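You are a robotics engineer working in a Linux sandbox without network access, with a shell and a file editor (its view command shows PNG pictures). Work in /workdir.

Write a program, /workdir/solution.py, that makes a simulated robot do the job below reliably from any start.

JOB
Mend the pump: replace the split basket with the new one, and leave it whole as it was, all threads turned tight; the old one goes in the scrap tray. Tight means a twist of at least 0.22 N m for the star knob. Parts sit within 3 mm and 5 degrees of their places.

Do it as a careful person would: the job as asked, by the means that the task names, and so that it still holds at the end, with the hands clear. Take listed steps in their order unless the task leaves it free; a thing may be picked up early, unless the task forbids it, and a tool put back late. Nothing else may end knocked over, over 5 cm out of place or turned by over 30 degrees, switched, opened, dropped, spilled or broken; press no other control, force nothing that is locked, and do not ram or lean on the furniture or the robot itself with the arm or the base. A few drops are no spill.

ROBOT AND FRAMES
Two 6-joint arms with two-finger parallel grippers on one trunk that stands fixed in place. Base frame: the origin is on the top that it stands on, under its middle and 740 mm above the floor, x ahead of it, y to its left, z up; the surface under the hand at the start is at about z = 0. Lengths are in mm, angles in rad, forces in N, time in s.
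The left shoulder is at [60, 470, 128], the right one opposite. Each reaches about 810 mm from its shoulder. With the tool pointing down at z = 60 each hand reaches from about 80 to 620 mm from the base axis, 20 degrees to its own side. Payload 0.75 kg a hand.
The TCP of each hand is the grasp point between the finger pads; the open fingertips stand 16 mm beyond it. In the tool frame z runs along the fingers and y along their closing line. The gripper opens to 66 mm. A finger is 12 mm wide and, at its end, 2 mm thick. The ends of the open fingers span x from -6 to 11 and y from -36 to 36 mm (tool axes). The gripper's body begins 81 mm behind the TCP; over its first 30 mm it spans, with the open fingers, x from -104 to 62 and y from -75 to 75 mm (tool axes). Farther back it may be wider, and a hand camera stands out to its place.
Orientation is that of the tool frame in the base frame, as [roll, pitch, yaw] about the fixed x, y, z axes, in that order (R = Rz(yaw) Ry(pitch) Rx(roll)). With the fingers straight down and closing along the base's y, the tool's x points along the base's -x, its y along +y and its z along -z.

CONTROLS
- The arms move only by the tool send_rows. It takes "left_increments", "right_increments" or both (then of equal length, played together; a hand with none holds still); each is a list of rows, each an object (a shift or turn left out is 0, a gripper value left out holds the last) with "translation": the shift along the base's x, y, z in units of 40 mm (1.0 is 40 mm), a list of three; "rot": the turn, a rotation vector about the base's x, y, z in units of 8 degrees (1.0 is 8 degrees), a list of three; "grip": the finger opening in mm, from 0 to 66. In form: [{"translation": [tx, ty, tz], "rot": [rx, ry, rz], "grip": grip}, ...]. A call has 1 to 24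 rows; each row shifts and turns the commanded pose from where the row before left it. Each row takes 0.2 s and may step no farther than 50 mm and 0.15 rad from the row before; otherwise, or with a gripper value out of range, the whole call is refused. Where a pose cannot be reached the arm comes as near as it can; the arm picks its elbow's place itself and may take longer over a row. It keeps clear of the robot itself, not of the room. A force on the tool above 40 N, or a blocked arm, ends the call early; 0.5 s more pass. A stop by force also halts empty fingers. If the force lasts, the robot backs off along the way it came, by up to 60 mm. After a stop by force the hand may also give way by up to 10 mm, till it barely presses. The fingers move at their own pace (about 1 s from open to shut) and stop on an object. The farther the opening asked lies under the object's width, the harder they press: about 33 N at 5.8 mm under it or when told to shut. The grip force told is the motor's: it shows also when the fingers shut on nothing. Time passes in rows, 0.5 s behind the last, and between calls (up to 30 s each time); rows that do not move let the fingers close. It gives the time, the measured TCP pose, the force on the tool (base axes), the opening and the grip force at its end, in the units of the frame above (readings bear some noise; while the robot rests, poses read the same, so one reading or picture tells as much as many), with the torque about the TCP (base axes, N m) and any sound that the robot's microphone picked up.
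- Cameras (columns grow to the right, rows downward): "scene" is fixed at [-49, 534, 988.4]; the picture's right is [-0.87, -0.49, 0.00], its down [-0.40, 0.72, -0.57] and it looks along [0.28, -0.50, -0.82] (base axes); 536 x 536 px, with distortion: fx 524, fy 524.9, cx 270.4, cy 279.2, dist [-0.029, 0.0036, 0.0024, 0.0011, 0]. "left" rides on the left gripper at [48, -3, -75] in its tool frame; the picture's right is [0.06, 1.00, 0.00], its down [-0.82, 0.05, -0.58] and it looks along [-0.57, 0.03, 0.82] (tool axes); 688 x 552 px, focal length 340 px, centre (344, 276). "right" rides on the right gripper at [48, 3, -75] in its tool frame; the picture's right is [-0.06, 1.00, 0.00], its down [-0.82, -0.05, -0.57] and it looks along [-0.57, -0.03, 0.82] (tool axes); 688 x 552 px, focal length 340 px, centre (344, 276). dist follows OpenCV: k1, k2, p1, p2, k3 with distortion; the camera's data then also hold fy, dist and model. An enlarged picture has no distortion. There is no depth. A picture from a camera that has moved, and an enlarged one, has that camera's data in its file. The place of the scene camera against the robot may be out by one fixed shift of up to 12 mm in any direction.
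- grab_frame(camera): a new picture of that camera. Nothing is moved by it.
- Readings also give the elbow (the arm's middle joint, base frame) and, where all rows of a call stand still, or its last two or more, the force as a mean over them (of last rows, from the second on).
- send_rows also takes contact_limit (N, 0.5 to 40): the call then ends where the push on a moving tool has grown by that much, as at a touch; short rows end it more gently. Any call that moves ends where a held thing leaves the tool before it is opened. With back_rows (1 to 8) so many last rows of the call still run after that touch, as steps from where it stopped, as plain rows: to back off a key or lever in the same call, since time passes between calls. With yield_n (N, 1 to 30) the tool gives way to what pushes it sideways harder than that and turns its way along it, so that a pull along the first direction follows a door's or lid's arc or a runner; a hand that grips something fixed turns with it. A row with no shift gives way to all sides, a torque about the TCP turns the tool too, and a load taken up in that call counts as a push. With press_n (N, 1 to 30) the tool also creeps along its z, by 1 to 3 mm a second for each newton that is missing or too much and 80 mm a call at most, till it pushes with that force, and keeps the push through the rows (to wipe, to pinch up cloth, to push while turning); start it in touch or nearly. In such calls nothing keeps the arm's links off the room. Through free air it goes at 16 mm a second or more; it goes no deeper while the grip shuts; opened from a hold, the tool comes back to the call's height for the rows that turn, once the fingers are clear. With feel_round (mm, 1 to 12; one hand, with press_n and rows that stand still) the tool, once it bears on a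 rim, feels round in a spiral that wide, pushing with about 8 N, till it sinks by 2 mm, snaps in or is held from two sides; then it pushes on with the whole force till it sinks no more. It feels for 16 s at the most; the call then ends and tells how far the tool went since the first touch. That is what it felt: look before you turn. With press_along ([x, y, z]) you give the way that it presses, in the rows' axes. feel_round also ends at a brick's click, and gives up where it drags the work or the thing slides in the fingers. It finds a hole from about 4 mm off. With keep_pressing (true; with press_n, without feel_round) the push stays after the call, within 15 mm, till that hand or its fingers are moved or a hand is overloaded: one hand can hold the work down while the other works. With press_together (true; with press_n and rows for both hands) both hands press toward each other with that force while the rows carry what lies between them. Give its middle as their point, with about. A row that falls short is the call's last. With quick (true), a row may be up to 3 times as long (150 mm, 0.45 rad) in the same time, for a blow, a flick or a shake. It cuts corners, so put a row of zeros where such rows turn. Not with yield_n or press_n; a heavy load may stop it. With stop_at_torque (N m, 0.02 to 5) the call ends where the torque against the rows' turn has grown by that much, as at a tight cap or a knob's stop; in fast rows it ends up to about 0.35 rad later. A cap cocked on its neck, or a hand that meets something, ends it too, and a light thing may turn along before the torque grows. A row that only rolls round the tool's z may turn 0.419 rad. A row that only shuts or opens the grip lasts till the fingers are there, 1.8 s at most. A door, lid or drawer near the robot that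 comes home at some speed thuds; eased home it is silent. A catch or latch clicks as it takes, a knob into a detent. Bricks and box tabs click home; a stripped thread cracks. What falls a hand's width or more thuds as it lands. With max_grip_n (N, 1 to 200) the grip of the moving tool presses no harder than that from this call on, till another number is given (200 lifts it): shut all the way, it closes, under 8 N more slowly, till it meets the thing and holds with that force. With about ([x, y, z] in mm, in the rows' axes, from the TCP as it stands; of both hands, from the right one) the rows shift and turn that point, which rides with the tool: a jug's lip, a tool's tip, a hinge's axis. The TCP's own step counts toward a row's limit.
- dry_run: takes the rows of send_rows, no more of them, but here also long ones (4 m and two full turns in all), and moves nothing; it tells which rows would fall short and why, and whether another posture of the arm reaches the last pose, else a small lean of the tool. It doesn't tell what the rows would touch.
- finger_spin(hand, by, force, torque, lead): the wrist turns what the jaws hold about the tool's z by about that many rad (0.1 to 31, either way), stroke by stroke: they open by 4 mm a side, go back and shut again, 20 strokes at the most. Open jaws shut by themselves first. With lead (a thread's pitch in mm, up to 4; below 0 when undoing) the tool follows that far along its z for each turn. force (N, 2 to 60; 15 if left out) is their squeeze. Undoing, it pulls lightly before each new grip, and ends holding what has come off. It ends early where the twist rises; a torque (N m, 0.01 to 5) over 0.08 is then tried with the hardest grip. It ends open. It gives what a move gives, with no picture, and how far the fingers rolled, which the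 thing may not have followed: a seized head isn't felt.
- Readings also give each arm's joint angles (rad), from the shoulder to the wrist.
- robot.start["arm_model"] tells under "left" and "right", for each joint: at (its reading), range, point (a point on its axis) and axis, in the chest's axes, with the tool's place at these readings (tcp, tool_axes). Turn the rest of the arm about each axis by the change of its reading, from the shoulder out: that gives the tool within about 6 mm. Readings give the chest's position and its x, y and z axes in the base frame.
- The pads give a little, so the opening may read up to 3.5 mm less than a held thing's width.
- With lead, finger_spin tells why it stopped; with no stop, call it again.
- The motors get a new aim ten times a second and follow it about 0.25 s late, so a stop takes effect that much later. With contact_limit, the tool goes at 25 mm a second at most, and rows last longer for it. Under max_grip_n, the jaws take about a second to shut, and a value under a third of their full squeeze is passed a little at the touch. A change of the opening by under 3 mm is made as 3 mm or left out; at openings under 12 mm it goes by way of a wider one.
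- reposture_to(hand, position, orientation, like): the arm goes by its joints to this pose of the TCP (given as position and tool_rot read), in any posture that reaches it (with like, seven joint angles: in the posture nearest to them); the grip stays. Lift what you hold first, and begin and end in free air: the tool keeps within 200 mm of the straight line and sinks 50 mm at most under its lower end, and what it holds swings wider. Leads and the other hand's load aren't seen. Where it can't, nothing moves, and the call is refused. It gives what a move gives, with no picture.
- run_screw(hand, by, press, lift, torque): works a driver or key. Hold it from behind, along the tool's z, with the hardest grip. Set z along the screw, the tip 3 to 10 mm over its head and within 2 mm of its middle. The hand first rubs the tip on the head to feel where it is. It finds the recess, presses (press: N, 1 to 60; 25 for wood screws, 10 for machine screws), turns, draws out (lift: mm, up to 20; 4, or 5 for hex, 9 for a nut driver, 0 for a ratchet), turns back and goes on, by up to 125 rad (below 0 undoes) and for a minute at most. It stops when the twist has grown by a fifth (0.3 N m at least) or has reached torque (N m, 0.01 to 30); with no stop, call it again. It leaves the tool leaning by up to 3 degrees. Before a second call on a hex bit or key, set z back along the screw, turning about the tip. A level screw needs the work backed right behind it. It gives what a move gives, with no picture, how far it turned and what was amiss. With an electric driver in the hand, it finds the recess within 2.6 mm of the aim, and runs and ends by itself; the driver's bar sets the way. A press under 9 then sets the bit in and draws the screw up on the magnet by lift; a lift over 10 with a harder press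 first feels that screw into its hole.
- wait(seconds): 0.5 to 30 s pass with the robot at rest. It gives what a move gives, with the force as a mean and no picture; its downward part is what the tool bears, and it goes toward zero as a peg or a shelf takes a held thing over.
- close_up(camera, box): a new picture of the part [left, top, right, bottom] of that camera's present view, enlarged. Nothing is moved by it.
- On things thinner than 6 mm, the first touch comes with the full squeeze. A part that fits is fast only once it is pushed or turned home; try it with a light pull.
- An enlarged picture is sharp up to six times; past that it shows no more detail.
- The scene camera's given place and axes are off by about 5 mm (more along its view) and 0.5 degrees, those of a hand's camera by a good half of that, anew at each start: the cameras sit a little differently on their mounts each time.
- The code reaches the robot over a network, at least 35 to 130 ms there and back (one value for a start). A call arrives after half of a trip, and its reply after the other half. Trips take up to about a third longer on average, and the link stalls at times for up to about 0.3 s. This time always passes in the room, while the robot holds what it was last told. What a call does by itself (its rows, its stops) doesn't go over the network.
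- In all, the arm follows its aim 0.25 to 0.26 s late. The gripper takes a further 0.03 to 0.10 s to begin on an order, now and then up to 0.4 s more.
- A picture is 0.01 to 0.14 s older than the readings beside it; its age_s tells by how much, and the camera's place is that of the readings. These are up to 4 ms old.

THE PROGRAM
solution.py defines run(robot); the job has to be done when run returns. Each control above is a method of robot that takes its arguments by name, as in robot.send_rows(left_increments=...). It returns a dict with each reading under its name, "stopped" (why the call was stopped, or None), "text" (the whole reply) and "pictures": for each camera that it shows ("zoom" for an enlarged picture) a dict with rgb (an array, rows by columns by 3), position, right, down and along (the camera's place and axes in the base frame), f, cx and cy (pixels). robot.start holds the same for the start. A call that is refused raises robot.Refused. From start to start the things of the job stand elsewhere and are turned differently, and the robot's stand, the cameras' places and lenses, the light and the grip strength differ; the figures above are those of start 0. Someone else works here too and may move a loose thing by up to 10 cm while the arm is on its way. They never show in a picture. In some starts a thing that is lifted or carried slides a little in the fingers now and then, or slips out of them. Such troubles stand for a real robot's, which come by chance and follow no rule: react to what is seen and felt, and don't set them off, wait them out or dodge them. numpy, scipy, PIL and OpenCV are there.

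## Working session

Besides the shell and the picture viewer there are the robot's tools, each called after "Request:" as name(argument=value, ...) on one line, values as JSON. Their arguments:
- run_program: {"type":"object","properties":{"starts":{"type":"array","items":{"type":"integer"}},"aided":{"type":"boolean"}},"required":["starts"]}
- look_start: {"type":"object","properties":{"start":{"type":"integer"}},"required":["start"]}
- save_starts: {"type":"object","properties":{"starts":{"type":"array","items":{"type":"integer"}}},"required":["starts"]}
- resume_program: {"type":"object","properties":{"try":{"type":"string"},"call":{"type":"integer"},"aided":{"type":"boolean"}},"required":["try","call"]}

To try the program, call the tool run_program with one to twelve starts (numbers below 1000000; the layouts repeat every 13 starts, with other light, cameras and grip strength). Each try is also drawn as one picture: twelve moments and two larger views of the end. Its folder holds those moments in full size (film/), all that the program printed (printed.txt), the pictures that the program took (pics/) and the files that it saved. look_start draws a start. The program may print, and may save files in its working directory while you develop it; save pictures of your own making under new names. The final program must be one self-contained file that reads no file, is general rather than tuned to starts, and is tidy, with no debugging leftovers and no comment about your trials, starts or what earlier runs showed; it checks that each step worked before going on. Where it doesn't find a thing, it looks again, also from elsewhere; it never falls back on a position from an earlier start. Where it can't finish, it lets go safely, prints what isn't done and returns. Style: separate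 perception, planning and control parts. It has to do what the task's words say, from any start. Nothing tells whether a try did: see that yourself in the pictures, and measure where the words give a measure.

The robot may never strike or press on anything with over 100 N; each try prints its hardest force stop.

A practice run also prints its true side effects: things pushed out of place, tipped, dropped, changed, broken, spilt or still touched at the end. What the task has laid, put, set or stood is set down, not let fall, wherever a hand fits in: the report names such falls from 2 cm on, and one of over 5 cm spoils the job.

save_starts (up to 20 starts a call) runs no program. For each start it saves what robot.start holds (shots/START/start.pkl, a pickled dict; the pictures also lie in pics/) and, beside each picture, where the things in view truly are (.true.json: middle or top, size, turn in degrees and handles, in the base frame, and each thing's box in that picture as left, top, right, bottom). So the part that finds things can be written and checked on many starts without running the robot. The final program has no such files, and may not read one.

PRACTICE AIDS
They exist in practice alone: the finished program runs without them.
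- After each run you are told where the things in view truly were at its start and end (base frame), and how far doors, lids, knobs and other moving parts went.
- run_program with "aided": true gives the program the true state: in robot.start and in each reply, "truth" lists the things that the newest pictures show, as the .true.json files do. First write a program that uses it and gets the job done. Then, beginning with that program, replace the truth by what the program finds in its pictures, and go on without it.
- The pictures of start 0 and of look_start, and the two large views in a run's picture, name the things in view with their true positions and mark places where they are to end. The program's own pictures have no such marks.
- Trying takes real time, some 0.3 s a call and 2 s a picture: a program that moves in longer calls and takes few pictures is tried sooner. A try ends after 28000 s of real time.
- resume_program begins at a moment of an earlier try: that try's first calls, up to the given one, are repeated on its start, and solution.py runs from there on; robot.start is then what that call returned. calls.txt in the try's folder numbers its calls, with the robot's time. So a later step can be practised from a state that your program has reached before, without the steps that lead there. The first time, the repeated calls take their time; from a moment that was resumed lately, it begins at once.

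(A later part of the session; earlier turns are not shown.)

```bash
cd /workdir && grep -v "swept\|  ->" runs/019_start1/notes.txt | cut -c1-210 | sed -n 20,220p
```

```text
 355    # fit_on left
 357      fit part 0.85/62 [ 0.  -0.4 -0.7 -0.2  0.3  0. ] pic 5
 357     held star knob [259.7  97.8 271.3 -86.2   0.6] true [([485.0, 180.0, 15.0], -36.0, 0), ([264.0, 99.0, 273.0], -86.0, 1)] hold [-0.1 -0.1 25.2]
 357      match left (1.5, 0.5) 0.93/143 [ 0.3 -1.2  0.1 -0.1 -0.  -0. ] pic 5
 358     settled p [261.1  96.2 284.6] [-1.1  1.6  1.6 -0.3  0.2  0.3] F [0.3, -0.1, 0.1] tw -0.03 w 38.4 26.7
 360      fit part 0.84/62 [-0.1  0.1  0.2  0.1  0.2  0.2] pic 6
 360     held star knob [261.7  95.1 254.2 -86.2   0.3] true [([485.0, 180.0, 15.0], -36.0, 0), ([266.0, 97.0, 255.0], -87.0, 1)] hold [ 0.  -0.1 25. ]
 360      match left (1.5, 0.5) 0.98/121 [ 0.1 -0.3 -0.1 -0.  -0.  -0. ] pic 6
 363     settled p [262.3  94.1 261.4] [ 0.1 -0.3 -0.2 -0.4 -0.2  0.1] F [0.2, -0.7, -1.1] tw 0.01 w 38.4 27.0
 367     lowered -0.2 p [262.   94.8 255.3] [-0.1  0.3 -0.2 -0.7 -0.3  0.1] F [1.4, -2.6, 8.9] tw 0.05 w 38.4 27.1
 368     stroke 0.50 -> 0.49 False z230.4 p [261.7  94.6 255.2]  F [0.2, -2.0, 5.3] tw 0.04 w 38.4 27.3
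 370      clasp p [261.6  94.6 255.3]  F [-0.2, -0.7, -2.2] tw -0.05 w 39.1 4.5
 372       fit part 0.86/66 [-0.1  2.  -4.8  0.2  0.2 -0.5] pic 7
 372      held star knob [ 261.7   95.3  244.4 -115.3    1.1] true [([485.0, 180.0, 15.0], -36.0, 0), ([267.0, 96.0, 245.0], -115.0, 0)] hold [ 2.1 -0.3 29.7]
 375     comes_off False
 375     # screw left
 377       fit part 0.84/87 [-0.1  0.6 -0.1 -0.   0.  -0.4] pic 8
 377      star knob believed [ 262.    95.4  243.9 -115.2    0. ] true [([485.0, 180.0, 15.0], -36.0, 0), ([267.0, 96.0, 245.0], -115.0, 0)]
 378      settled p [262.6  94.3 256.5] [ 0.6 -1.   0.1 -0.1 -0.2  0.1] F [0.6, -0.8, 0.7] tw -0.01 w 55.5 0.1
 379      stroke 5.20 -> 5.19 False z229.4 p [264.2  93.9 256.1]  F [1.6, -5.0, 0.2] tw 0.04 w 38.4 10.0
 381      settled p [262.   95.5 253.9] [ 0.   0.2 -1.5  0.3  0.1  0.1] F [1.3, -3.6, 1.3] tw 0.01 w 55.1 0.1
 382      stroke 5.20 -> 5.18 False z228.3 p [262.5  95.3 254. ]  F [-0.8, 0.4, -0.8] tw 0.08 w 38.0 9.4
 384       fit part 0.80/85 [ 1.2 -0.2 -0.  -0.   0.   3.8] pic 9
 384      star knob believed [263.2  95.2 241.8  14.6   0. ] true [([485.0, 180.0, 15.0], -36.0, 0), ([268.0, 96.0, 243.0], 15.0, 0)]
 385      settled p [263.5  95.1 254.3] [ 0.4 -0.1 -0.1  0.  -0.3  0.1] F [-0.6, 1.6, -2.8] tw -0.01 w 55.1 0.0
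 386      stroke 5.20 -> 5.18 False z227.3 p [263.   95.  254.8]  F [1.4, -3.5, 6.4] tw 0.04 w 38.0 10.2
 388      settled p [263.   94.8 253.1] [-0.1 -0.4 -0.3 -0.1 -0.  -0.3] F [-2.6, 3.3, -2.8] tw -0.03 w 55.1 0.0
 389      stroke 5.20 -> 5.17 False z226.3 p [263.2  95.1 253.1]  F [0.7, -1.1, -1.6] tw 0.03 w 38.4 10.4
 391       fit part 0.81/83 [ 0.   0.1 -0.1 -0.   0.  -1.8] pic 10
 391      star knob believed [263.2  95.3 239.7 139.2   0. ] true [([485.0, 180.0, 15.0], -36.0, 0), ([268.0, 96.0, 241.0], 139.0, 0)]
 392      settled p [263.   95.3 252.6] [-0.2  0.   0.3  0.3  0.1 -0.1] F [0.3, -1.1, 1.2] tw 0.01 w 55.5 0.1
 393      stroke 5.20 -> 5.19 False z225.2 p [263.   95.1 252.4]  F [1.4, -2.1, 0.8] tw 0.04 w 38.8 10.8
 395      settled p [263.2  94.9 250.3] [ 0.1 -0.4 -1.   0.1 -0.1  0. ] F [-0.2, 1.7, -0.9] tw -0.02 w 55.9 0.0
 396      stroke 5.20 -> 5.19 False z224.2 p [263.4  94.6 250.8]  F [3.2, -4.2, 0.0] tw 0.04 w 38.8 10.3
 398       fit part 0.78/83 [-0.   0.1 -0.1  0.  -0.  -0.2] pic 11
 398      star knob believed [263.2  95.4 237.7 -95.3   0. ] true [([485.0, 180.0, 15.0], -36.0, 0), ([268.0, 96.0, 239.0], -95.0, 0)]
 399      settled p [263.3  95.4 251.2] [ 0.2  0.   1.   0.2  0.2 -0.1] F [0.9, -2.2, 1.1] tw -0.03 w 55.9 0.0
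 400      stroke 5.20 -> 5.18 False z223.2 p [263.1  95.2 251. ]  F [1.3, -3.8, 7.0] tw 0.04 w 39.1 10.5
 402      settled p [263.1  95.2 250.4] [ 0.  -0.2  1.2  0.2 -0.3  0.1] F [0.6, -1.4, 0.9] tw -0.02 w 55.1 0.1
 403           REPLY send_rows ['stopped in row 7 (left hand): the torque grew by the amount asked; the commanded pose is now the measured one']
 403      stroke 5.20 -> 1.71 True z223.0 p [262.2  95.2 250.3]  F [0.4, -0.5, 0.3] tw -0.19 w 38.8 8.4
 406       fit part 0.93/87 [ 0.6 -0.3 -0.3 -0.  -0.  11. ] pic 12
 406      star knob believed [ 263.7   95.1  236.4 -119.     0. ] true [([485.0, 180.0, 15.0], -36.0, 0), ([268.0, 96.0, 237.0], -119.0, 0)]
 408      settled p [262.6  94.4 250. ] [-1.2 -0.7  1.  -0.  -0.  -0.2] F [0.0, -0.7, -0.3] tw 0.00 w 55.1 0.0
 410      tighten 0 tw 0.23 q6 -0.494 aim -0.473 38.4 [([268.0, 96.0, 237.0], -120.0, 0)]
 411      tighten 1 tw 0.23 q6 -0.469 aim -0.448 38.4 [([268.0, 96.0, 237.0], -121.0, 0)]
 412      tighten 2 tw 0.22 q6 -0.445 aim -0.423 38.4 [([268.0, 96.0, 237.0], -122.0, 0)]
 413      tighten 3 tw 0.30 q6 -0.425 aim -0.398 38.4 [([268.0, 96.0, 237.0], -124.0, 0)]
 414      tighten 4 tw 0.39 q6 -0.406 aim -0.373 38.4 [([268.0, 96.0, 237.0], -125.0, 0)]
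 415      tighten 5 tw 0.39 q6 -0.379 aim -0.348 38.4 [([268.0, 96.0, 237.0], -126.0, 0)]
 416      tighten 6 tw 0.39 q6 -0.354 aim -0.323 38.4 [([268.0, 96.0, 237.0], -128.0, 0)]
 417      tighten 7 tw 0.46 q6 -0.332 aim -0.298 38.4 [([268.0, 96.0, 237.0], -129.0, 0)]
 419      [([485.0, 180.0, 15.0], -36.0, 0), ([268.0, 96.0, 237.0], -129.0, 0)]
 422      match left (1.5, 0.5) 0.84/195 [ 1.8 -0.6  0.4 -0.2 -0.  -0. ] pic 14
 422     fit part 0.85/88 [ -1.7  -0.6   0.3  -0.8  -0.1 -12.2] pic 14
 422    seated True [  0.2  83.9 223.  -38.9   0. ]
 422    star knob believed [ 263.3   94.9  236.4 -131.2    0. ] true [([485.0, 180.0, 15.0], -36.0, 0), ([268.0, 96.0, 237.0], -129.0, 0)]
 422  ===== star knob seat t 809.4 real 200
 422    plan left tilt 0 cost 0 None
 422    # find pump
 424      match left (1.5, 0.5) 0.86/334 [ 0.3  0.3  0.  -0.1  0.  -0.1] pic 15
 424    pump [179.8  98.9   0.  -92.3   0. ] true [([184.0, 99.0, 184.0], -93.0, 0)] [([181.0, 27.0, 117.0], -93.0, 0)]
 424    # find star knob
 426      match left (12.0, 5.0) 0.71/91 [ 0.4 -0.9  0.3 -0.  -0.   0.1] pic 16
 426    star knob believed [481.3 179.2  13.4 -35.7   0. ] true [([485.0, 180.0, 15.0], -36.0, 0), ([268.0, 96.0, 237.0], -129.0, 0)]
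 426    plan left tilt 0 cost 0 None
 426    # take left
 426     # reach left
 429        match left (4.0, 2.0) 0.93/83 [-0.7  0.3  0.3  0.  -0.   0. ] pic 17
 429      star knob believed [480.7 179.4  13.4 -35.7   0. ] true [([485.0, 180.0, 15.0], -36.0, 0), ([268.0, 96.0, 237.0], -129.0, 0)]
 430      settled p [479.6 178.7  63.1] [-1.1 -0.7  2.1  0.1 -0.1 -0.2] F [-3.1, 2.9, -2.5] tw -0.02 w 54.3 0.0
 431      settled p [480.1 179.4  25.7] [-0.6 -0.1 -0.3  0.1  0.  -0.2] F [-3.3, 2.8, -1.2] tw -0.01 w 54.3 0.2
 432     clasp p [480.2 179.3  26. ]  F [-3.7, 1.9, 0.8] tw -0.01 w 38.8 27.1
 433     lifted p [480.1 179.2  61.1]  F [5.7, -3.6, 0.1] tw 0.05 w 38.8 26.6
 434      fit part 0.94/63 [ 0.2 -0.1 -0.8 -0.2 -0.  -0.4] pic 18
 434     held star knob [480.7 178.9  48.1 -36.1   0.2] true [([484.0, 180.0, 49.0], -36.0, 0), ([268.0, 96.0, 237.0], -129.0, 0)] hold [-0.8  0.  26.5]
 434    # fit_on left
 437      fit part 0.83/63 [ 0.2 -0.1  0.1 -0.3 -0.3  0.4] pic 19
 437     held star knob [ 95.1 101.4 267.4 -85.4   0.5] true [([100.0, 103.0, 269.0], -86.0, 0), ([268.0, 96.0, 237.0], -129.0, 0)] hold [-0.9  0.2 26.4]
 437      match left (1.5, 0.5) 0.83/155 [-0.7  0.1 -0.1 -0.1  0.1  0. ] pic 19
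 437     settled p [ 94.9 102.  280.4] [-0.4 -1.2 -0.  -0.3 -0.4  0.3] F [0.3, 1.2, -1.9] tw -0.03 w 38.8 26.5
 439      fit part 0.95/62 [ 0.2  0.3  0.4  0.4 -0.4  0.2] pic 20
 439     held star knob [ 95.4 101.2 252.9 -85.6   0.4] true [([100.0, 103.0, 254.0], -86.0, 0), ([268.0, 96.0, 237.0], -129.0, 0)] hold [-0.6  0.4 26. ]
 439      match left (1.5, 0.5) 0.87/127 [-0.3 -0.5 -0.4 -0.1  0.1 -0.1] pic 20
 440     settled p [ 95.2 103.  263.5] [-0.1 -0.1  0.9 -0.1 -0.  -0.2] F [0.2, -2.0, 1.0] tw -0.02 w 38.8 27.2
 444     lowered 0.4 p [ 95.5 103.  256.8] [ 0.2 -0.1  0.4 -0.9 -0.2 -0.1] F [-1.1, -0.1, 1.6] tw 0.05 w 38.8 27.0
 445     stroke 0.50 -> 0.49 False z230.4 p [ 95.5 103.  256.6]  F [1.4, -3.3, 4.6] tw 0.03 w 38.8 26.4
 447      clasp p [ 95.6 102.9 256.7]  F [0.4, -0.5, 2.0] tw -0.00 w 39.5 4.1
 449       fit part 0.89/66 [-0.4 -0.3 -1.3 -0.6  0.4 -1. ] pic 21
 449      held star knob [  95.1  102.3  244.4 -114.7    0.9] true [([100.0, 104.0, 245.0], -115.0, 0), ([268.0, 96.0, 237.0], -129.0, 0)] hold [-0.3 -0.1 27.6]
 452     comes_off False
 452     # screw left
 454       fit part 0.78/83 [-0.4 -0.   0.1  0.  -0.  -1. ] pic 22
 454      star knob believed [  95.2  102.5  243.9 -114.7    0. ] true [([100.0, 104.0, 245.0], -115.0, 0), ([268.0, 96.0, 237.0], -129.0, 0)]
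 455      settled p [ 95.2 102.7 257.9] [-0.   0.1  1.5 -0.1  0.3 -0.1] F [0.2, -2.0, 1.6] tw 0.05 w 55.5 0.0
 456      stroke 5.20 -> 5.18 False z229.4 p [ 95.6 102.6 257.4]  F [0.7, -2.1, 0.1] tw 0.03 w 39.1 10.4
 458      settled p [ 94.5 102.7 255.6] [-0.7  0.1  0.2 -0.   0.2  0. ] F [0.0, -0.4, 0.3] tw 0.00 w 55.9 0.0
 459      stroke 5.20 -> 5.18 False z228.3 p [ 95.4 102.5 255.5]  F [-0.1, 0.8, -0.9] tw 0.01 w 38.8 9.8
 461       fit part 0.73/83 [ 0.1 -0.   0.1  0.  -0.   1.5] pic 23
 461      star knob believed [ 95.3 102.5 241.8  13.    0. ] true [([100.0, 104.0, 243.0], 13.0, 0), ([268.0, 96.0, 237.0], -129.0, 0)]
 462      settled p [ 95.9 102.6 252.7] [ 0.6  0.  -1.6 -0.   0.2  0. ] F [-0.1, 1.3, -1.8] tw 0.01 w 55.9 0.1
 463      stroke 5.20 -> 5.18 False z227.3 p [ 95.1 102.8 253.1]  F [-1.1, 0.8, -0.3] tw 0.01 w 38.0 10.5
 465      settled p [ 95.3 102.6 254.2] [-0.   0.   0.9 -0.   0.2 -0.1] F [1.3, 0.4, -0.5] tw -0.07 w 55.1 0.0
 466      stroke 5.20 -> 5.18 False z226.3 p [ 95.4 102.5 254.1]  F [-0.7, -1.0, 0.8] tw 0.04 w 38.0 9.5
 468       fit part 0.78/83 [ 0.2 -0.1  0.1  0.  -0.   2. ] pic 24
 468      star knob believed [ 95.4 102.4 239.7 140.9   0. ] true [([100.0, 104.0, 241.0], 141.0, 0), ([268.0, 96.0, 237.0], -129.0, 0)]
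 469      settled p [ 95.5 102.5 253.2] [ 0.   0.1  0.9 -0.1  0.1  0.1] F [0.1, -1.1, 0.7] tw -0.01 w 55.9 0.1
 470      stroke 5.20 -> 5.19 False z225.2 p [ 95.4 102.6 252.8]  F [-1.6, -2.0, 3.7] tw 0.03 w 38.0 10.8
 471      settled p [ 95.3 103.4 253.1] [-0.2  1.   1.9  0.1  0.1 -0.8] F [0.2, 1.0, -2.1] tw -0.02 w 55.1 0.1
 472      stroke 5.20 -> 5.18 False z224.2 p [ 95.  103.1 252.9]  F [-1.6, 3.4, -0.1] tw 0.04 w 38.4 10.6
 474       fit part 0.80/85 [-0.1  0.3  0.2  0.  -0.  -2. ] pic 25
 474      star knob believed [ 95.3 102.7 237.7 -95.4   0. ] true [([100.0, 104.0, 239.0], -95.0, 0), ([268.0, 96.0, 237.0], -129.0, 0)]
 475      settled p [ 96.  102.5 249. ] [ 0.6 -0.2 -1.2  0.  -0.2  0.1] F [-0.6, 0.5, -1.7] tw -0.02 w 55.5 0.0
 476      stroke 5.20 -> 5.18 False z223.2 p [ 95.3 102.7 248.9]  F [0.2, 0.3, -3.5] tw 0.07 w 38.4 10.6
 478      settled p [ 94.7 102.6 249.9] [-0.7 -0.1  0.7  0.1 -0.2  0.3] F [0.4, 0.9, -1.4] tw -0.00 w 55.5 0.1
 479           REPLY send_rows ['stopped in row 4 (left hand): the torque grew by the amount asked; the commanded pose is now the measured one']
 479      stroke 5.20 -> 0.92 True z223.0 p [ 94.9 102.4 250.2]  F [0.8, -2.2, -0.1] tw -0.15 w 38.4 9.0
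 482       fit part 0.76/86 [ 0.1 -0.2  0.7 -0.   0.  -5. ] pic 26
 482      star knob believed [ 95.4 102.5 236.5 -90.1   0. ] true [([100.0, 104.0, 237.0], -90.0, 0), ([268.0, 96.0, 237.0], -129.0, 0)]
 482      settled p [ 94.8 102.1 250.3] [-0.7 -0.3  1.3 -0.  -0.1  0.5] F [0.1, 0.4, -0.5] tw -0.00 w 55.1 0.1
 484      tighten 0 tw 0.26 q6 -0.488 aim -0.464 38.4 [([100.0, 104.0, 237.0], -91.0, 0), ([268.0, 96.0, 237.0], -129.0, 0)]
 485      tighten 1 tw 0.31 q6 -0.467 aim -0.439 38.4 [([100.0, 104.0, 237.0], -92.0, 0), ([268.0, 96.0, 237.0], -129.0, 0)]
 486      tighten 2 tw 0.30 q6 -0.444 aim -0.414 38.4 [([100.0, 104.0, 237.0], -93.0, 0), ([268.0, 96.0, 237.0], -129.0, 0)]
 487      tighten 3 tw 0.32 q6 -0.412 aim -0.389 38.4 [([100.0, 104.0, 237.0], -95.0, 0), ([268.0, 96.0, 237.0], -129.0, 0)]
 488      tighten 4 tw 0.33 q6 -0.392 aim -0.364 38.4 [([100.0, 104.0, 237.0], -96.0, 0), ([268.0, 96.0, 237.0], -129.0, 0)]
 489      tighten 5 tw 0.30 q6 -0.367 aim -0.339 38.4 [([100.0, 104.0, 237.0], -98.0, 0), ([268.0, 96.0, 237.0], -129.0, 0)]
 490      tighten 6 tw 0.33 q6 -0.346 aim -0.314 38.4 [([100.0, 104.0, 237.0], -99.0, 0), ([268.0, 96.0, 237.0], -129.0, 0)]
 491      tighten 7 tw 0.37 q6 -0.319 aim -0.289 38.4 [([100.0, 104.0, 237.0], -100.0, 0), ([268.0, 96.0, 237.0], -129.0, 0)]
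 492      tighten 8 tw 0.35 q6 -0.293 aim -0.264 38.4 [([100.0, 104.0, 237.0], -102.0, 0), ([268.0, 96.0, 237.0], -129.0, 0)]
 493      tighten 9 tw 0.37 q6 -0.271 aim -0.239 38.4 [([100.0, 104.0, 237.0], -103.0, 0), ([268.0, 96.0, 237.0], -129.0, 0)]
 494      tighten 10 tw 0.36 q6 -0.245 aim -0.214 38.4 [([100.0, 104.0, 237.0], -105.0, 0), ([268.0, 96.0, 237.0], -129.0, 0)]
 495      tighten 11 tw 0.41 q6 -0.224 aim -0.189 38.4 [([100.0, 104.0, 237.0], -106.0, 0), ([268.0, 96.0, 237.0], -129.0, 0)]
 496      tighten 12 tw 0.39 q6 -0.202 aim -0.164 38.4 [([100.0, 104.0, 237.0], -107.0, 0), ([268.0, 96.0, 237.0], -129.0, 0)]
 497      tighten 13 tw 0.42 q6 -0.178 aim -0.139 38.4 [([100.0, 104.0, 237.0], -108.0, 0), ([268.0, 96.0, 237.0], -129.0, 0)]
 498      tighten 14 tw 0.45 q6 -0.147 aim -0.114 38.4 [([100.0, 104.0, 237.0], -110.0, 0), ([268.0, 96.0, 237.0], -129.0, 0)]
 499      tighten 15 tw 0.45 q6 -0.130 aim -0.089 38.4 [([100.0, 104.0, 237.0], -111.0, 0), ([268.0, 96.0, 237.0], -129.0, 0)]
 500      tighten 16 tw 0.48 q6 -0.104 aim -0.064 38.4 [([100.0, 104.0, 237.0], -113.0, 0), ([268.0, 96.0, 237.0], -129.0, 0)]
 501      tighten 17 tw 0.48 q6 -0.079 aim -0.039 38.4 [([100.0, 104.0, 237.0], -114.0, 0), ([268.0, 96.0, 237.0], -129.0, 0)]
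 502      tighten 18 tw 0.57 q6 -0.056 aim -0.014 38.4 [([100.0, 104.0, 237.0], -115.0, 0), ([268.0, 96.0, 237.0], -129.0, 0)]
 503      tighten 19 tw 0.56 q6 -0.034 aim 0.011 38.4 [([100.0, 104.0, 237.0], -117.0, 0), ([268.0, 96.0, 237.0], -129.0, 0)]
 504      tighten 20 tw 0.55 q6 -0.013 aim 0.036 38.4 [([100.0, 104.0, 237.0], -118.0, 0), ([268.0, 96.0, 237.0], -129.0, 0)]
 505      tighten 21 tw 0.61 q6 0.017 aim 0.061 38.4 [([100.0, 104.0, 237.0], -119.0, 0), ([268.0, 96.0, 237.0], -129.0, 0)]
 506      tighten 22 tw 0.58 q6 0.035 aim 0.086 38.4 [([100.0, 104.0, 237.0], -120.0, 0), ([268.0, 96.0, 237.0], -129.0, 0)]
 507      tighten 23 tw 0.66 q6 0.062 aim 0.111 38.4 [([100.0, 104.0, 237.0], -122.0, 0), ([268.0, 96.0, 237.0], -129.0, 0)]
 508      tighten 24 tw 0.67 q6 0.087 aim 0.136 38.4 [([100.0, 104.0, 237.0], -123.0, 0), ([268.0, 96.0, 237.0], -129.0, 0)]
 509      tighten 25 tw 0.73 q6 0.110 aim 0.161 38.4 [([100.0, 104.0, 237.0], -124.0, 0), ([268.0, 96.0, 237.0], -129.0, 0)]
 510      tighten 26 tw 0.73 q6 0.131 aim 0.186 38.8 [([100.0, 104.0, 237.0], -125.0, 0), ([268.0, 96.0, 237.0], -129.0, 0)]
 511      tighten 27 tw 0.72 q6 0.155 aim 0.211 38.8 [([100.0, 104.0, 237.0], -125.0, 0), ([268.0, 96.0, 237.0], -129.0, 0)]
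 512      tighten 28 tw 0.65 q6 0.195 aim 0.236 38.8 [([100.0, 104.0, 237.0], -126.0, 0), ([268.0, 96.0, 237.0], -129.0, 0)]
 513      tighten 29 tw 0.66 q6 0.213 aim 0.261 38.8 [([100.0, 104.0, 237.0], -126.0, 0), ([268.0, 96.0, 237.0], -129.0, 0)]
 514      tighten 30 tw 0.61 q6 0.240 aim 0.286 38.8 [([100.0, 104.0, 237.0], -126.0, 0), ([268.0, 96.0, 237.0], -129.0, 0)]
 515      tighten 31 tw 0.57 q6 0.267 aim 0.311 38.4 [([100.0, 104.0, 237.0], -126.0, 0), ([268.0, 96.0, 237.0], -129.0, 0)]
 516      tighten 32 tw 0.57 q6 0.297 aim 0.336 38.4 [([100.0, 104.0, 237.0], -126.0, 0), ([268.0, 96.0, 237.0], -129.0, 0)]
 517      tighten 33 tw 0.53 q6 0.324 aim 0.361 38.4 [([100.0, 104.0, 237.0], -127.0, 0), ([268.0, 96.0, 237.0], -129.0, 0)]
 518      tighten 34 tw 0.51 q6 0.347 aim 0.386 38.4 [([100.0, 104.0, 237.0], -127.0, 0), ([268.0, 96.0, 237.0], -129.0, 0)]
 519      tighten 35 tw 0.46 q6 0.376 aim 0.411 38.0 [([100.0, 104.0, 237.0], -127.0, 0), ([268.0, 96.0, 237.0], -129.0, 0)]
 520      tighten 36 tw 0.39 q6 0.399 aim 0.436 38.0 [([100.0, 104.0, 237.0], -127.0, 0), ([268.0, 96.0, 237.0], -129.0, 0)]
 521      tighten 37 tw 0.49 q6 0.422 aim 0.461 37.6 [([100.0, 104.0, 237.0], -127.0, 0), ([268.0, 96.0, 237.0], -129.0, 0)]
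 522      tighten 38 tw 0.51 q6 0.445 aim 0.486 37.6 [([100.0, 104.0, 237.0], -127.0, 0), ([268.0, 96.0, 237.0], -129.0, 0)]
 523      tighten 39 tw 0.58 q6 0.465 aim 0.511 37.6 [([100.0, 104.0, 237.0], -128.0, 0), ([268.0, 96.0, 237.0], -129.0, 0)]
 525      [([100.0, 104.0, 237.0], -128.0, 0), ([268.0, 96.0, 237.0], -129.0, 0)]
 528      match left (1.5, 0.5) 0.78/355 [-0.4  0.5 -0.2 -0.  -0.  -0.1] pic 28
 528     fit part 0.82/88 [ 0.6 -0.5  1.3 -1.  -0.4 21.5] pic 28
 528    seated True [  0.5 -83.6 223.   23.8   0. ]
 528    star knob believed [ 95.6 102.5 236.4 -68.7   0. ] true [([100.0, 104.0, 237.0], -128.0, 0), ([268.0, 96.0, 237.0], -129.0, 0)]
 529  END t 983.2 real 467
```

View /workdir/runs/019_start1/film.png

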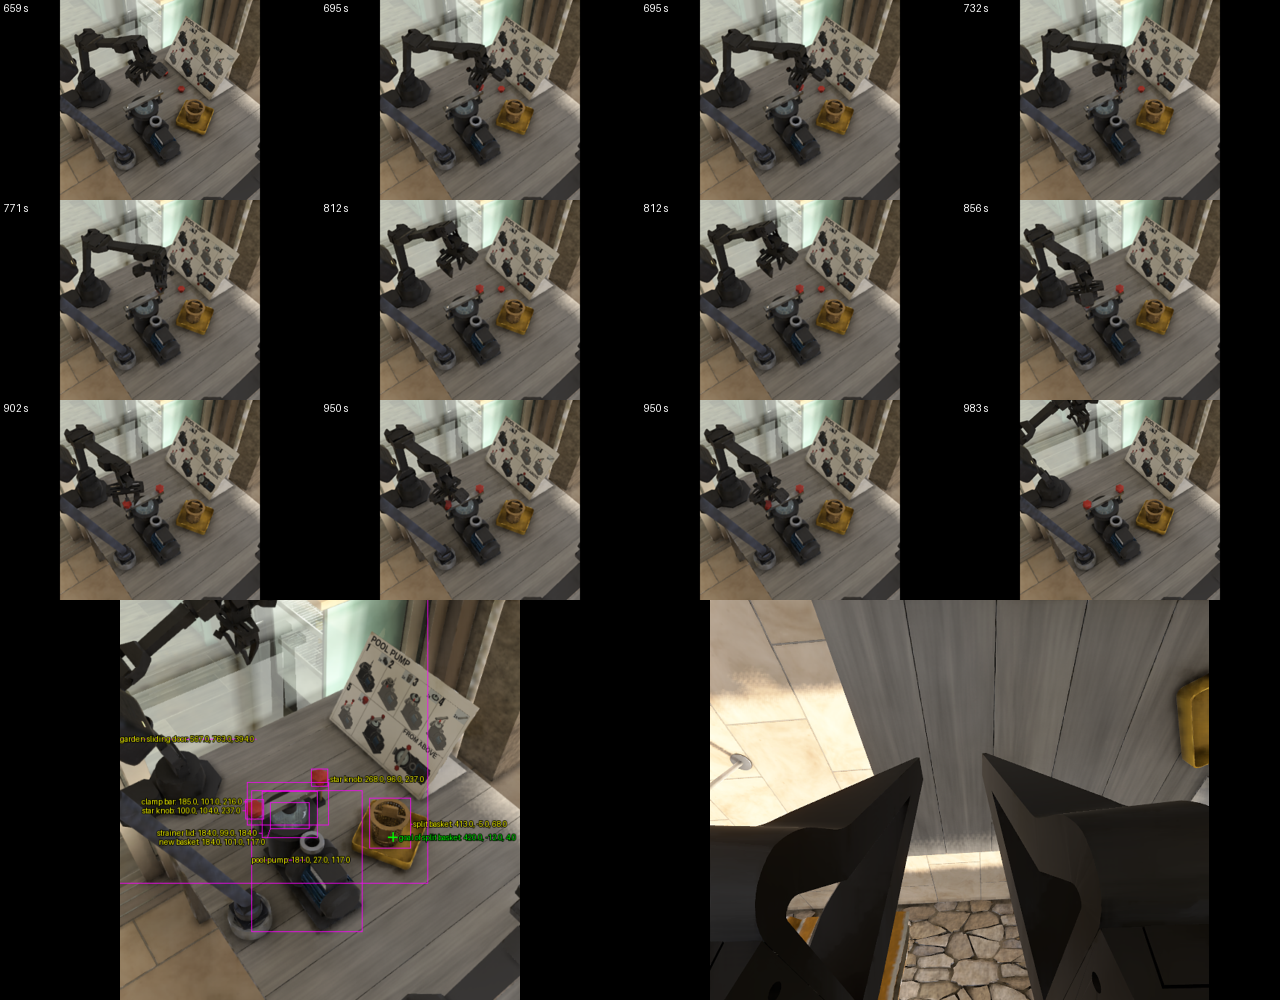

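```bash
cd /workdir && cat src/d_view.py src/e_hand.py src/e_scan.py
```

```text
# =============================================================================
# Perception: fitting a shape to a picture
# =============================================================================


class View:
    """A picture, with the pose that its camera is believed to have."""

    def __init__(self, picture, frame=None):
        self.rgb = picture["rgb"]
        self.height, self.width = self.rgb.shape[:2]
        self.focal = np.array([picture["f"], picture.get("fy", picture["f"])])
        self.centre = np.array([picture["cx"], picture["cy"]]) - 0.5
        self.dist = picture.get("dist")
        if frame is None:
            axes = np.column_stack([picture[name] for name in ("right", "down", "along")])
            frame = pose(picture["position"], Rotation.from_matrix(axes).as_matrix())
        self.frame = frame
        self.blocked = np.zeros((self.height, self.width), np.uint8)
        smooth = cv2.GaussianBlur(self.rgb.astype(np.float32), (0, 0), 0.7)
        red, green, blue = cv2.split(smooth + 12)
        self.layers = cv2.merge([np.sqrt((red + green + blue) / 3) / 4,
                                 (red - green) / (red + green) * 1.6,
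                                 (green - blue) / (green + blue) * 1.6])

    @property
    def eye(self):
        return self.frame[:3, 3]

    def project(self, points):
        """Pixels and depths of points."""
        local = (np.asarray(points, float) - self.eye) @ self.frame[:3, :3]
        depth = local[..., 2]
        plane = local[..., :2] / np.maximum(depth, 1.0)[..., None]
        if self.dist is not None:
            k1, k2, p1, p2, k3 = self.dist
            x, y = np.clip(plane[..., 0], -1.5, 1.5), np.clip(plane[..., 1], -1.5, 1.5)
            r2 = x * x + y * y
            gain = 1 + r2 * (k1 + r2 * (k2 + r2 * k3))
            plane = np.stack([x * gain + 2 * p1 * x * y + p2 * (r2 + 2 * x * x),
                              y * gain + p1 * (r2 + 2 * y * y) + 2 * p2 * x * y], -1)
        return plane * self.focal + self.centre, depth

    def shows(self, points, margin=4):
        """Which points fall in the picture, clear of its blocked parts."""
        pixel, depth = self.project(points)
        inside = ((depth > 15) & (pixel.min(-1) >= margin)
                  & (pixel[..., 0] < self.width - margin) & (pixel[..., 1] < self.height - margin))
        pixel = np.where(inside[..., None], pixel, 0).astype(int)
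        return inside & (self.blocked[pixel[..., 1], pixel[..., 0]] == 0)

    def block(self, points, margin=0.0):
        """Block the convex outline of points, widened by margin mm."""
        pixels, depth = self.project(points)
        if depth.min() > 15:
            outline = cv2.convexHull(np.round(np.clip(pixels, -5000, 5000)).astype(np.int32))
            cv2.fillConvexPoly(self.blocked, outline, 1)
            cv2.polylines(self.blocked, [outline], True, 1, 1 + min(250, round(2 * margin * self.focal[0] / depth.min())))

    def sample(self, image, pixels):
        grid = np.ascontiguousarray(pixels, np.float32)
        return cv2.remap(image, grid, None, cv2.INTER_LINEAR, borderMode=cv2.BORDER_REPLICATE)


def in_sight(shape, edges, eye):
    """Which edge points the shape itself lets be seen; yellow ones count on its outline only."""
    seen = ~shape.hides(eye, edges[:, :3])
    yellow = edges[:, 9] == YELLOW
    if yellow.any():
        beside = edges[yellow, :3] + 3 * edges[yellow, 6:9]
        seen[yellow] &= ~shape.hides(2 * beside - eye, beside)
    return seen


def hidden_by(others, eye, points):
    """Which points lie behind any of the (shape, frame) pairs."""
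    hidden = np.zeros(len(points), bool)
    for shape, frame in others:
        back = inverse(frame)
        hidden |= shape.hides(transform(back, eye), transform(back, points), -1.0)
    return hidden


def visible_edges(view, shape, frame, others=()):
    """The shape's edge points that the view should show; others are (shape, frame) in the way."""
    eye = transform(inverse(frame), view.eye)
    edges = shape.edges_from(eye)
    points = transform(frame, edges[:, :3])
    keep = view.shows(points) & in_sight(shape, edges, eye) & ~hidden_by(others, view.eye, points)
    edges = edges[keep]
    pixels, _ = view.project(points[keep])
    ahead, _ = view.project(transform(frame, edges[:, :3] + 0.5 * edges[:, 3:6]))
    scale = 0.5 * view.focal[0] / np.maximum(view.project(points[keep])[1], 1)
    return edges[np.linalg.norm(ahead - pixels, axis=1) > 0.2 * scale]


def edge_pixels(view, edges, frame):
    """Pixels of edge points, and the unit normals there that point off their faces."""
    pixels, _ = view.project(transform(frame, edges[:, :3]))
    tangent = view.project(transform(frame, edges[:, :3] + 0.5 * edges[:, 3:6]))[0] - pixels
    out = view.project(transform(frame, edges[:, :3] + 0.5 * edges[:, 6:9]))[0] - pixels
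    normal = np.c_[tangent[:, 1], -tangent[:, 0]] / np.maximum(np.linalg.norm(tangent, axis=1), 1e-9)[:, None]
    return pixels, normal * np.where((normal * out).sum(1) < 0, -1, 1)[:, None]


def contrast(slope, cues):
    """How strongly the slopes of the three layers (last axis) speak for the cues."""
    light, red, yellow = slope[..., 0], slope[..., 1], slope[..., 2]
    by_cue = [np.sqrt(light ** 2 + red ** 2 + yellow ** 2), -light, -red, -yellow, light]
    return np.choose(np.asarray(cues, int), by_cue)


def find_edges(view, pixels, normals, cues, reach):
    """Search along each normal; gives the offset of the likeliest edge and its weight."""
    count = int(reach) + 3
    steps = np.arange(-count, count + 1)
    grid = pixels[:, None] + steps[None, :, None] * normals[:, None]
    sideways = np.c_[-normals[:, 1], normals[:, 0]][:, None]
    profile = np.mean([view.sample(view.layers, grid + s * sideways) for s in (-2, -1, 0, 1, 2)], axis=0)
    slope = contrast((profile[:, 2:] - profile[:, :-2]) / 2, cues[:, None])
    left, middle, right = slope[:, :-2], slope[:, 1:-1], slope[:, 2:]
    offset = steps[2:-2] + np.clip(0.5 * (left - right) / np.minimum(left - 2 * middle + right, -1e-9), -0.5, 0.5)
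    strength = np.where((middle > np.maximum(left, 0)) & (middle >= right), middle, 0)
    weight = np.clip((strength - 0.012) / 0.03, 0, 1)
    best = np.argmax(weight * np.sqrt(strength) * np.exp(-2 * (offset / reach) ** 2), axis=1)
    index = np.arange(len(pixels))
    return offset[index, best], weight[index, best]


@dataclass
class Fit:
    frame: np.ndarray        # the fitted pose
    information: np.ndarray  # what the picture alone tells about a nudge about the pivot
    support: float           # share of the expected edge points that were found in place
    count: int               # number of expected edge points

    def is_good(self, support=0.6, count=24):
        return self.support >= support and self.count >= count


def fit_shape(view, shape, frame, doubt, pivot=None, others=(), reach=12.0, start=None):
    """Move shape from frame until its edges match the picture's.

    doubt is the covariance of frame as a nudge about pivot; start is a better first guess.
    """
    pivot = frame[:3, 3] if pivot is None else pivot
    prior = np.linalg.inv(doubt)
    change = np.zeros(6)
    if start is not None:
        motion = start @ inverse(frame)
        change = np.r_[transform(motion, pivot) - pivot, rotation_vector(motion[:3, :3])]
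    probes = np.diag([0.05, 0.05, 0.05, 3e-4, 3e-4, 3e-4])
    information, support, count = np.zeros((6, 6)), 0.0, 0
    for search in [r for r in (32, 24, 16, 12, 8, 6, 4) if r <= reach] + [3, 2.5, 2.5]:
        now = nudge(change, pivot) @ frame
        edges = visible_edges(view, shape, now, others)
        if len(edges) < 8:
            return Fit(frame, np.zeros((6, 6)), 0.0, len(edges))
        pixels, normals = edge_pixels(view, edges, now)
        offset, weight = find_edges(view, pixels, normals, edges[:, 9], search)
        jacobian = np.column_stack([
            ((view.project(transform(nudge(change + probe, pivot) @ frame, edges[:, :3]))[0] - pixels)
             * normals).sum(1) / probe.sum() for probe in probes])
        step = np.zeros(6)
        for tolerance in (search, search / 2, search / 3, search / 3):
            trust = weight / (1 + ((offset - jacobian @ step) / tolerance) ** 2) ** 2 / (0.7 + search / 3) ** 2
            information = jacobian.T @ (trust[:, None] * jacobian)
            step = np.linalg.solve(information + prior, jacobian.T @ (trust * offset) - prior @ change)
        change += step
        support = float(np.mean((weight > 0.2) & (np.abs(offset - jacobian @ step) < 1.2)))
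        count = len(edges)
    return Fit(nudge(change, pivot) @ frame, information, support, count)


def best_shifts(view, shape, frame, radius, others=(), keep=3):
    """Poses near frame at which the outline, slid up to radius pixels over the picture, matches best, with scores."""
    edges = visible_edges(view, shape, frame, others)
    if len(edges) < 8:
        return []
    edges = edges[::1 + len(edges) // 250]
    pixels, normals = edge_pixels(view, edges, frame)
    layers = cv2.GaussianBlur(view.layers, (0, 0), 2.5)
    steps = np.arange(-(radius // 3), radius // 3 + 1) * 3.0
    shifts = np.stack(np.meshgrid(steps, steps), -1).reshape(-1, 2)
    grid = pixels[:, None] + shifts[None]
    slope = view.sample(layers, grid + 3 * normals[:, None]) - view.sample(layers, grid - 3 * normals[:, None])
    free = view.sample(view.blocked, grid) == 0
    score = (np.clip(contrast(slope, edges[:, 9:]), -0.1, 0.3) * free).mean(0).reshape(len(steps), -1).astype(np.float32)
    peaks = np.flatnonzero(score >= cv2.dilate(score, np.ones((5, 5))))
    depth = view.project(transform(frame, edges[:, :3]).mean(0))[1]
    return [(score.flat[i], shifted(frame, view.frame[:3, :2] @ shifts[i] * depth / view.focal[0]))
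            for i in peaks[np.argsort(-score.flat[peaks])[:keep]]]


def best_of(fits):
    """The fit that explains most, where one that shows little of the shape counts for less."""
    most = max(fit.count for fit in fits)
    return max(fits, key=lambda fit: fit.support * min(fit.count, 0.8 * most))


def search_shape(view, shape, frame, doubt, pivot=None, others=(), radius=45):
    """Like fit_shape, for a frame that may be out by up to radius pixels and turned in the picture."""
    middle = transform(frame, shape.edges[:, :3].mean(0))
    ray = (middle - view.eye) / length(middle - view.eye)
    turns = min(2, int(math.sqrt(ray @ doubt[3:, 3:] @ ray) / (2 * DEG))) if radius > 24 else 0
    guesses = [guess for turn in range(-turns, turns + 1) for guess in
               best_shifts(view, shape, nudge(np.r_[0, 0, 0, ray * turn * 4.5 * DEG], middle) @ frame, radius, others)]
    starts = [None] + [start for _, start in sorted(guesses, key=lambda guess: -guess[0])[:3 + turns]]
    return best_of([fit_shape(view, shape, frame, doubt, pivot, others, 12, start) for start in starts])

def finger_shape(opening):
    """The outline of the two fingers as the hand camera sees it, in the tool frame."""
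    shape = Shape()
    for s in (-1, 1):
        near, far, root, back, heel = finger_corners(opening, s)[:5]
        shape += line(near, far, (0, -s, 0), DARK, 1.0) + line(far, root, (0, -s, 0), DARK, 2.0)
        shape += line(back, heel, (1, 0, 1), DARK, 1.5)
    return shape


def finger_corners(opening, side):
    corners = np.array([[8.05, 0.05, 16.1], [-1.4, -0.15, 15.5], [-19.7, 5.0, -35.0],
                        [8.05, 2.05, 16.1], [15.6, 17.0, -20.0], [20.5, 26.7, -43.3],
                        [-29.0, 7.5, -60.0], [19.5, 12.0, -32.0], [19.5, 70.0, -32.0], [-29.0, 70.0, -60.0]])
    return (corners + (0, opening / 2, 0)) * (1, side, 1)


def mask_fingers(view, tool, opening):
    """Block the parts of a hand camera's view that its own fingers cover."""
    for side in (-1, 1):
        pixels = view.project(transform(tool, finger_corners(opening, side)))[0]
        for corners in ([3, 0, 1, 6, 9, 5], [7, 8, 9, 6]):
            cv2.fillPoly(view.blocked, [np.round(pixels[corners]).astype(np.int32)], 1)
    view.blocked = cv2.dilate(view.blocked, np.ones((9, 9), np.uint8))


def camera_mount(pictures, given):
    """How a camera truly sits on its hand, from pictures of the wide open fingers before different grounds."""
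    view = View(dict(pictures[0], rgb=np.max([picture["rgb"] for picture in pictures], axis=0)), given)
    shape = finger_shape(OPEN)
    guesses = [guess for depth in range(-14, 15, 2) for guess in best_shifts(view, shape, pose(depth * given[:3, 2]), 54, keep=1)]
    fit = fit_shape(view, shape, np.eye(4), spread(3, 3, 3, 0.3, 0.3, 0.3), reach=6, start=max(guesses, key=lambda guess: guess[0])[1])
    return inverse(fit.frame) @ given if fit.is_good(0.7) else None


# =============================================================================
# Perception: searching a wide area, and the free parts of the table
# =============================================================================


def level_grid(centre, half, step, z):
    """Points on a level square; rows run along y, columns along x."""
    marks = np.arange(-round(half / step), round(half / step) + 1) * step
    x, y = np.meshgrid(centre[0] + marks, centre[1] + marks)
    return np.stack([x, y, np.full_like(x, z)], -1)


def level_slopes(view, grid, step):
    """The slopes of the picture's layers along x and y over a grid; 0 where it is not in view."""
    pixels, depth = view.project(grid)
    seen = view.shows(grid)
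    stride = step * view.focal[0] / np.median(depth[seen]) if seen.any() else 1.0
    layers = view.sample(cv2.GaussianBlur(view.layers, (0, 0), max(0.3, 0.4 * stride)), pixels)
    layers = cv2.GaussianBlur(layers, (0, 0), 0.8)
    return [np.gradient(layers, axis=axis) * seen[..., None] for axis in (1, 0)]


def scan(view, shape, period, centre, half, keep=5):
    """The likeliest upright frames of shape, on the level of centre and up to half mm from it."""
    radius = np.linalg.norm(shape.edges[:, :2], axis=1).max()
    step = max(radius / 60, 1.2 * length(centre - view.eye) / view.focal[0], 1.2)
    border, size = round(radius / step) + 2, 2 * round(half / step) + 1
    slopes, answers = {}, {}

    def answer(z, cue, sector):
        if z not in slopes:
            slopes[z] = level_slopes(view, level_grid(centre, (size // 2 + border) * step, step, centre[2] + z), step)
        if (z, cue, sector) not in answers:
            (along_x, along_y), c, s = slopes[z], math.cos(sector * TURN / 16), math.sin(sector * TURN / 16)
            across, along = contrast(c * along_x + s * along_y, cue), contrast(c * along_y - s * along_x, cue)
            answers[z, cue, sector] = np.clip(across - 0.7 * np.abs(along), -0.03, 0.03 if cue == ANY else 0.08)
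        return answers[z, cue, sector]

    yaws = np.linspace(0, period, max(1, math.ceil(period * radius / step / 3)), endpoint=False)
    scores = np.zeros((len(yaws), size, size), np.float32)
    for score, yaw in zip(scores, yaws):
        edges = shape.edges[in_sight(shape, shape.edges, transform(inverse(upright(*centre, yaw)), view.eye))]
        edges = Shape(edges[::1 + len(edges) // 130]).placed(upright(0, 0, 0, yaw)).edges
        for edge in edges:
            column, row = border + np.round(edge[:2] / step).astype(int)
            sector = round(bearing(edge[6:8]) / TURN * 16) % 16
            score += answer(round(edge[2]), int(edge[9]), sector)[row:row + size, column:column + size] / len(edges)
    frames, places = [], level_grid(centre, half, step, centre[2])
    for _ in range(keep):
        turn, row, column = np.unravel_index(np.argmax(scores), scores.shape)
        frames.append(upright(*places[row, column], yaws[turn]))
        alike = np.abs(wrap(yaws - yaws[turn], period or TURN)) * radius < 50
        scores[alike, max(0, row - 5):row + 6, max(0, column - 5):column + 6] = -1
    return frames


class Table:
    """A map of the table top that has been seen to be bare."""

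    CENTRE, HALF, STEP = (200.0, 0.0), 640, 4.0

    def __init__(self):
        self.grid = level_grid(self.CENTRE, self.HALF, self.STEP, 0.0)
        self.bare = np.zeros(self.grid.shape[:2], bool)
        self.depth = np.zeros(self.bare.shape)

    def observe(self, view, known, things):
        """Add the even surface round a shape known to stand on the table, and what joins it, unless things hide it."""
        seen = view.shows(self.grid) & (np.linalg.norm(self.grid - view.eye, axis=-1) < 1.9 * view.eye[2])
        seen[seen] = ~things.hides(view.eye, self.grid[seen], -8.0)
        rgb = cv2.medianBlur(view.sample(view.rgb, view.project(self.grid)[0]), 5)
        red, green, blue = cv2.split(np.log(cv2.GaussianBlur(rgb.astype(np.float32), (0, 0), 1.0) + 15))
        colour = np.stack([(red + green + blue) / 3, 4 * (red - green), 4 * (green - blue)], -1)
        near = seen & (self.bare | (np.abs(known.gap(self.grid) - 40) < 20))
        if near.sum() < 100:
            return
        unlike = np.linalg.norm(colour - np.median(colour[near], axis=0), axis=-1)
        rough = np.linalg.norm(np.gradient(colour, axis=(0, 1)), axis=(0, -1))
        even = cv2.morphologyEx((seen & (unlike < 0.45) & (rough < 0.055)).astype(np.uint8), cv2.MORPH_OPEN, np.ones((5, 5)))
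        labels = cv2.connectedComponents(even, connectivity=4)[1]
        shares = np.bincount(labels[near & (unlike < 0.25)], minlength=labels.max() + 1)
        bare = ((shares[labels] >= 30) & (even > 0)).astype(np.uint8)
        self.bare |= cv2.morphologyEx(bare, cv2.MORPH_CLOSE, np.ones((5, 5))) > 0
        self.bare[[0, -1]] = self.bare[:, [0, -1]] = False
        self.depth = cv2.distanceTransform(self.bare.astype(np.uint8), cv2.DIST_L2, 5) * self.STEP

    def room(self, points):
        """How far points lie inside the bare parts."""
        index = np.clip(np.round((points[..., :2] - self.grid[0, 0, :2]) / self.STEP).astype(int), 0, len(self.depth) - 1)
        return self.depth[index[..., 1], index[..., 0]]
```

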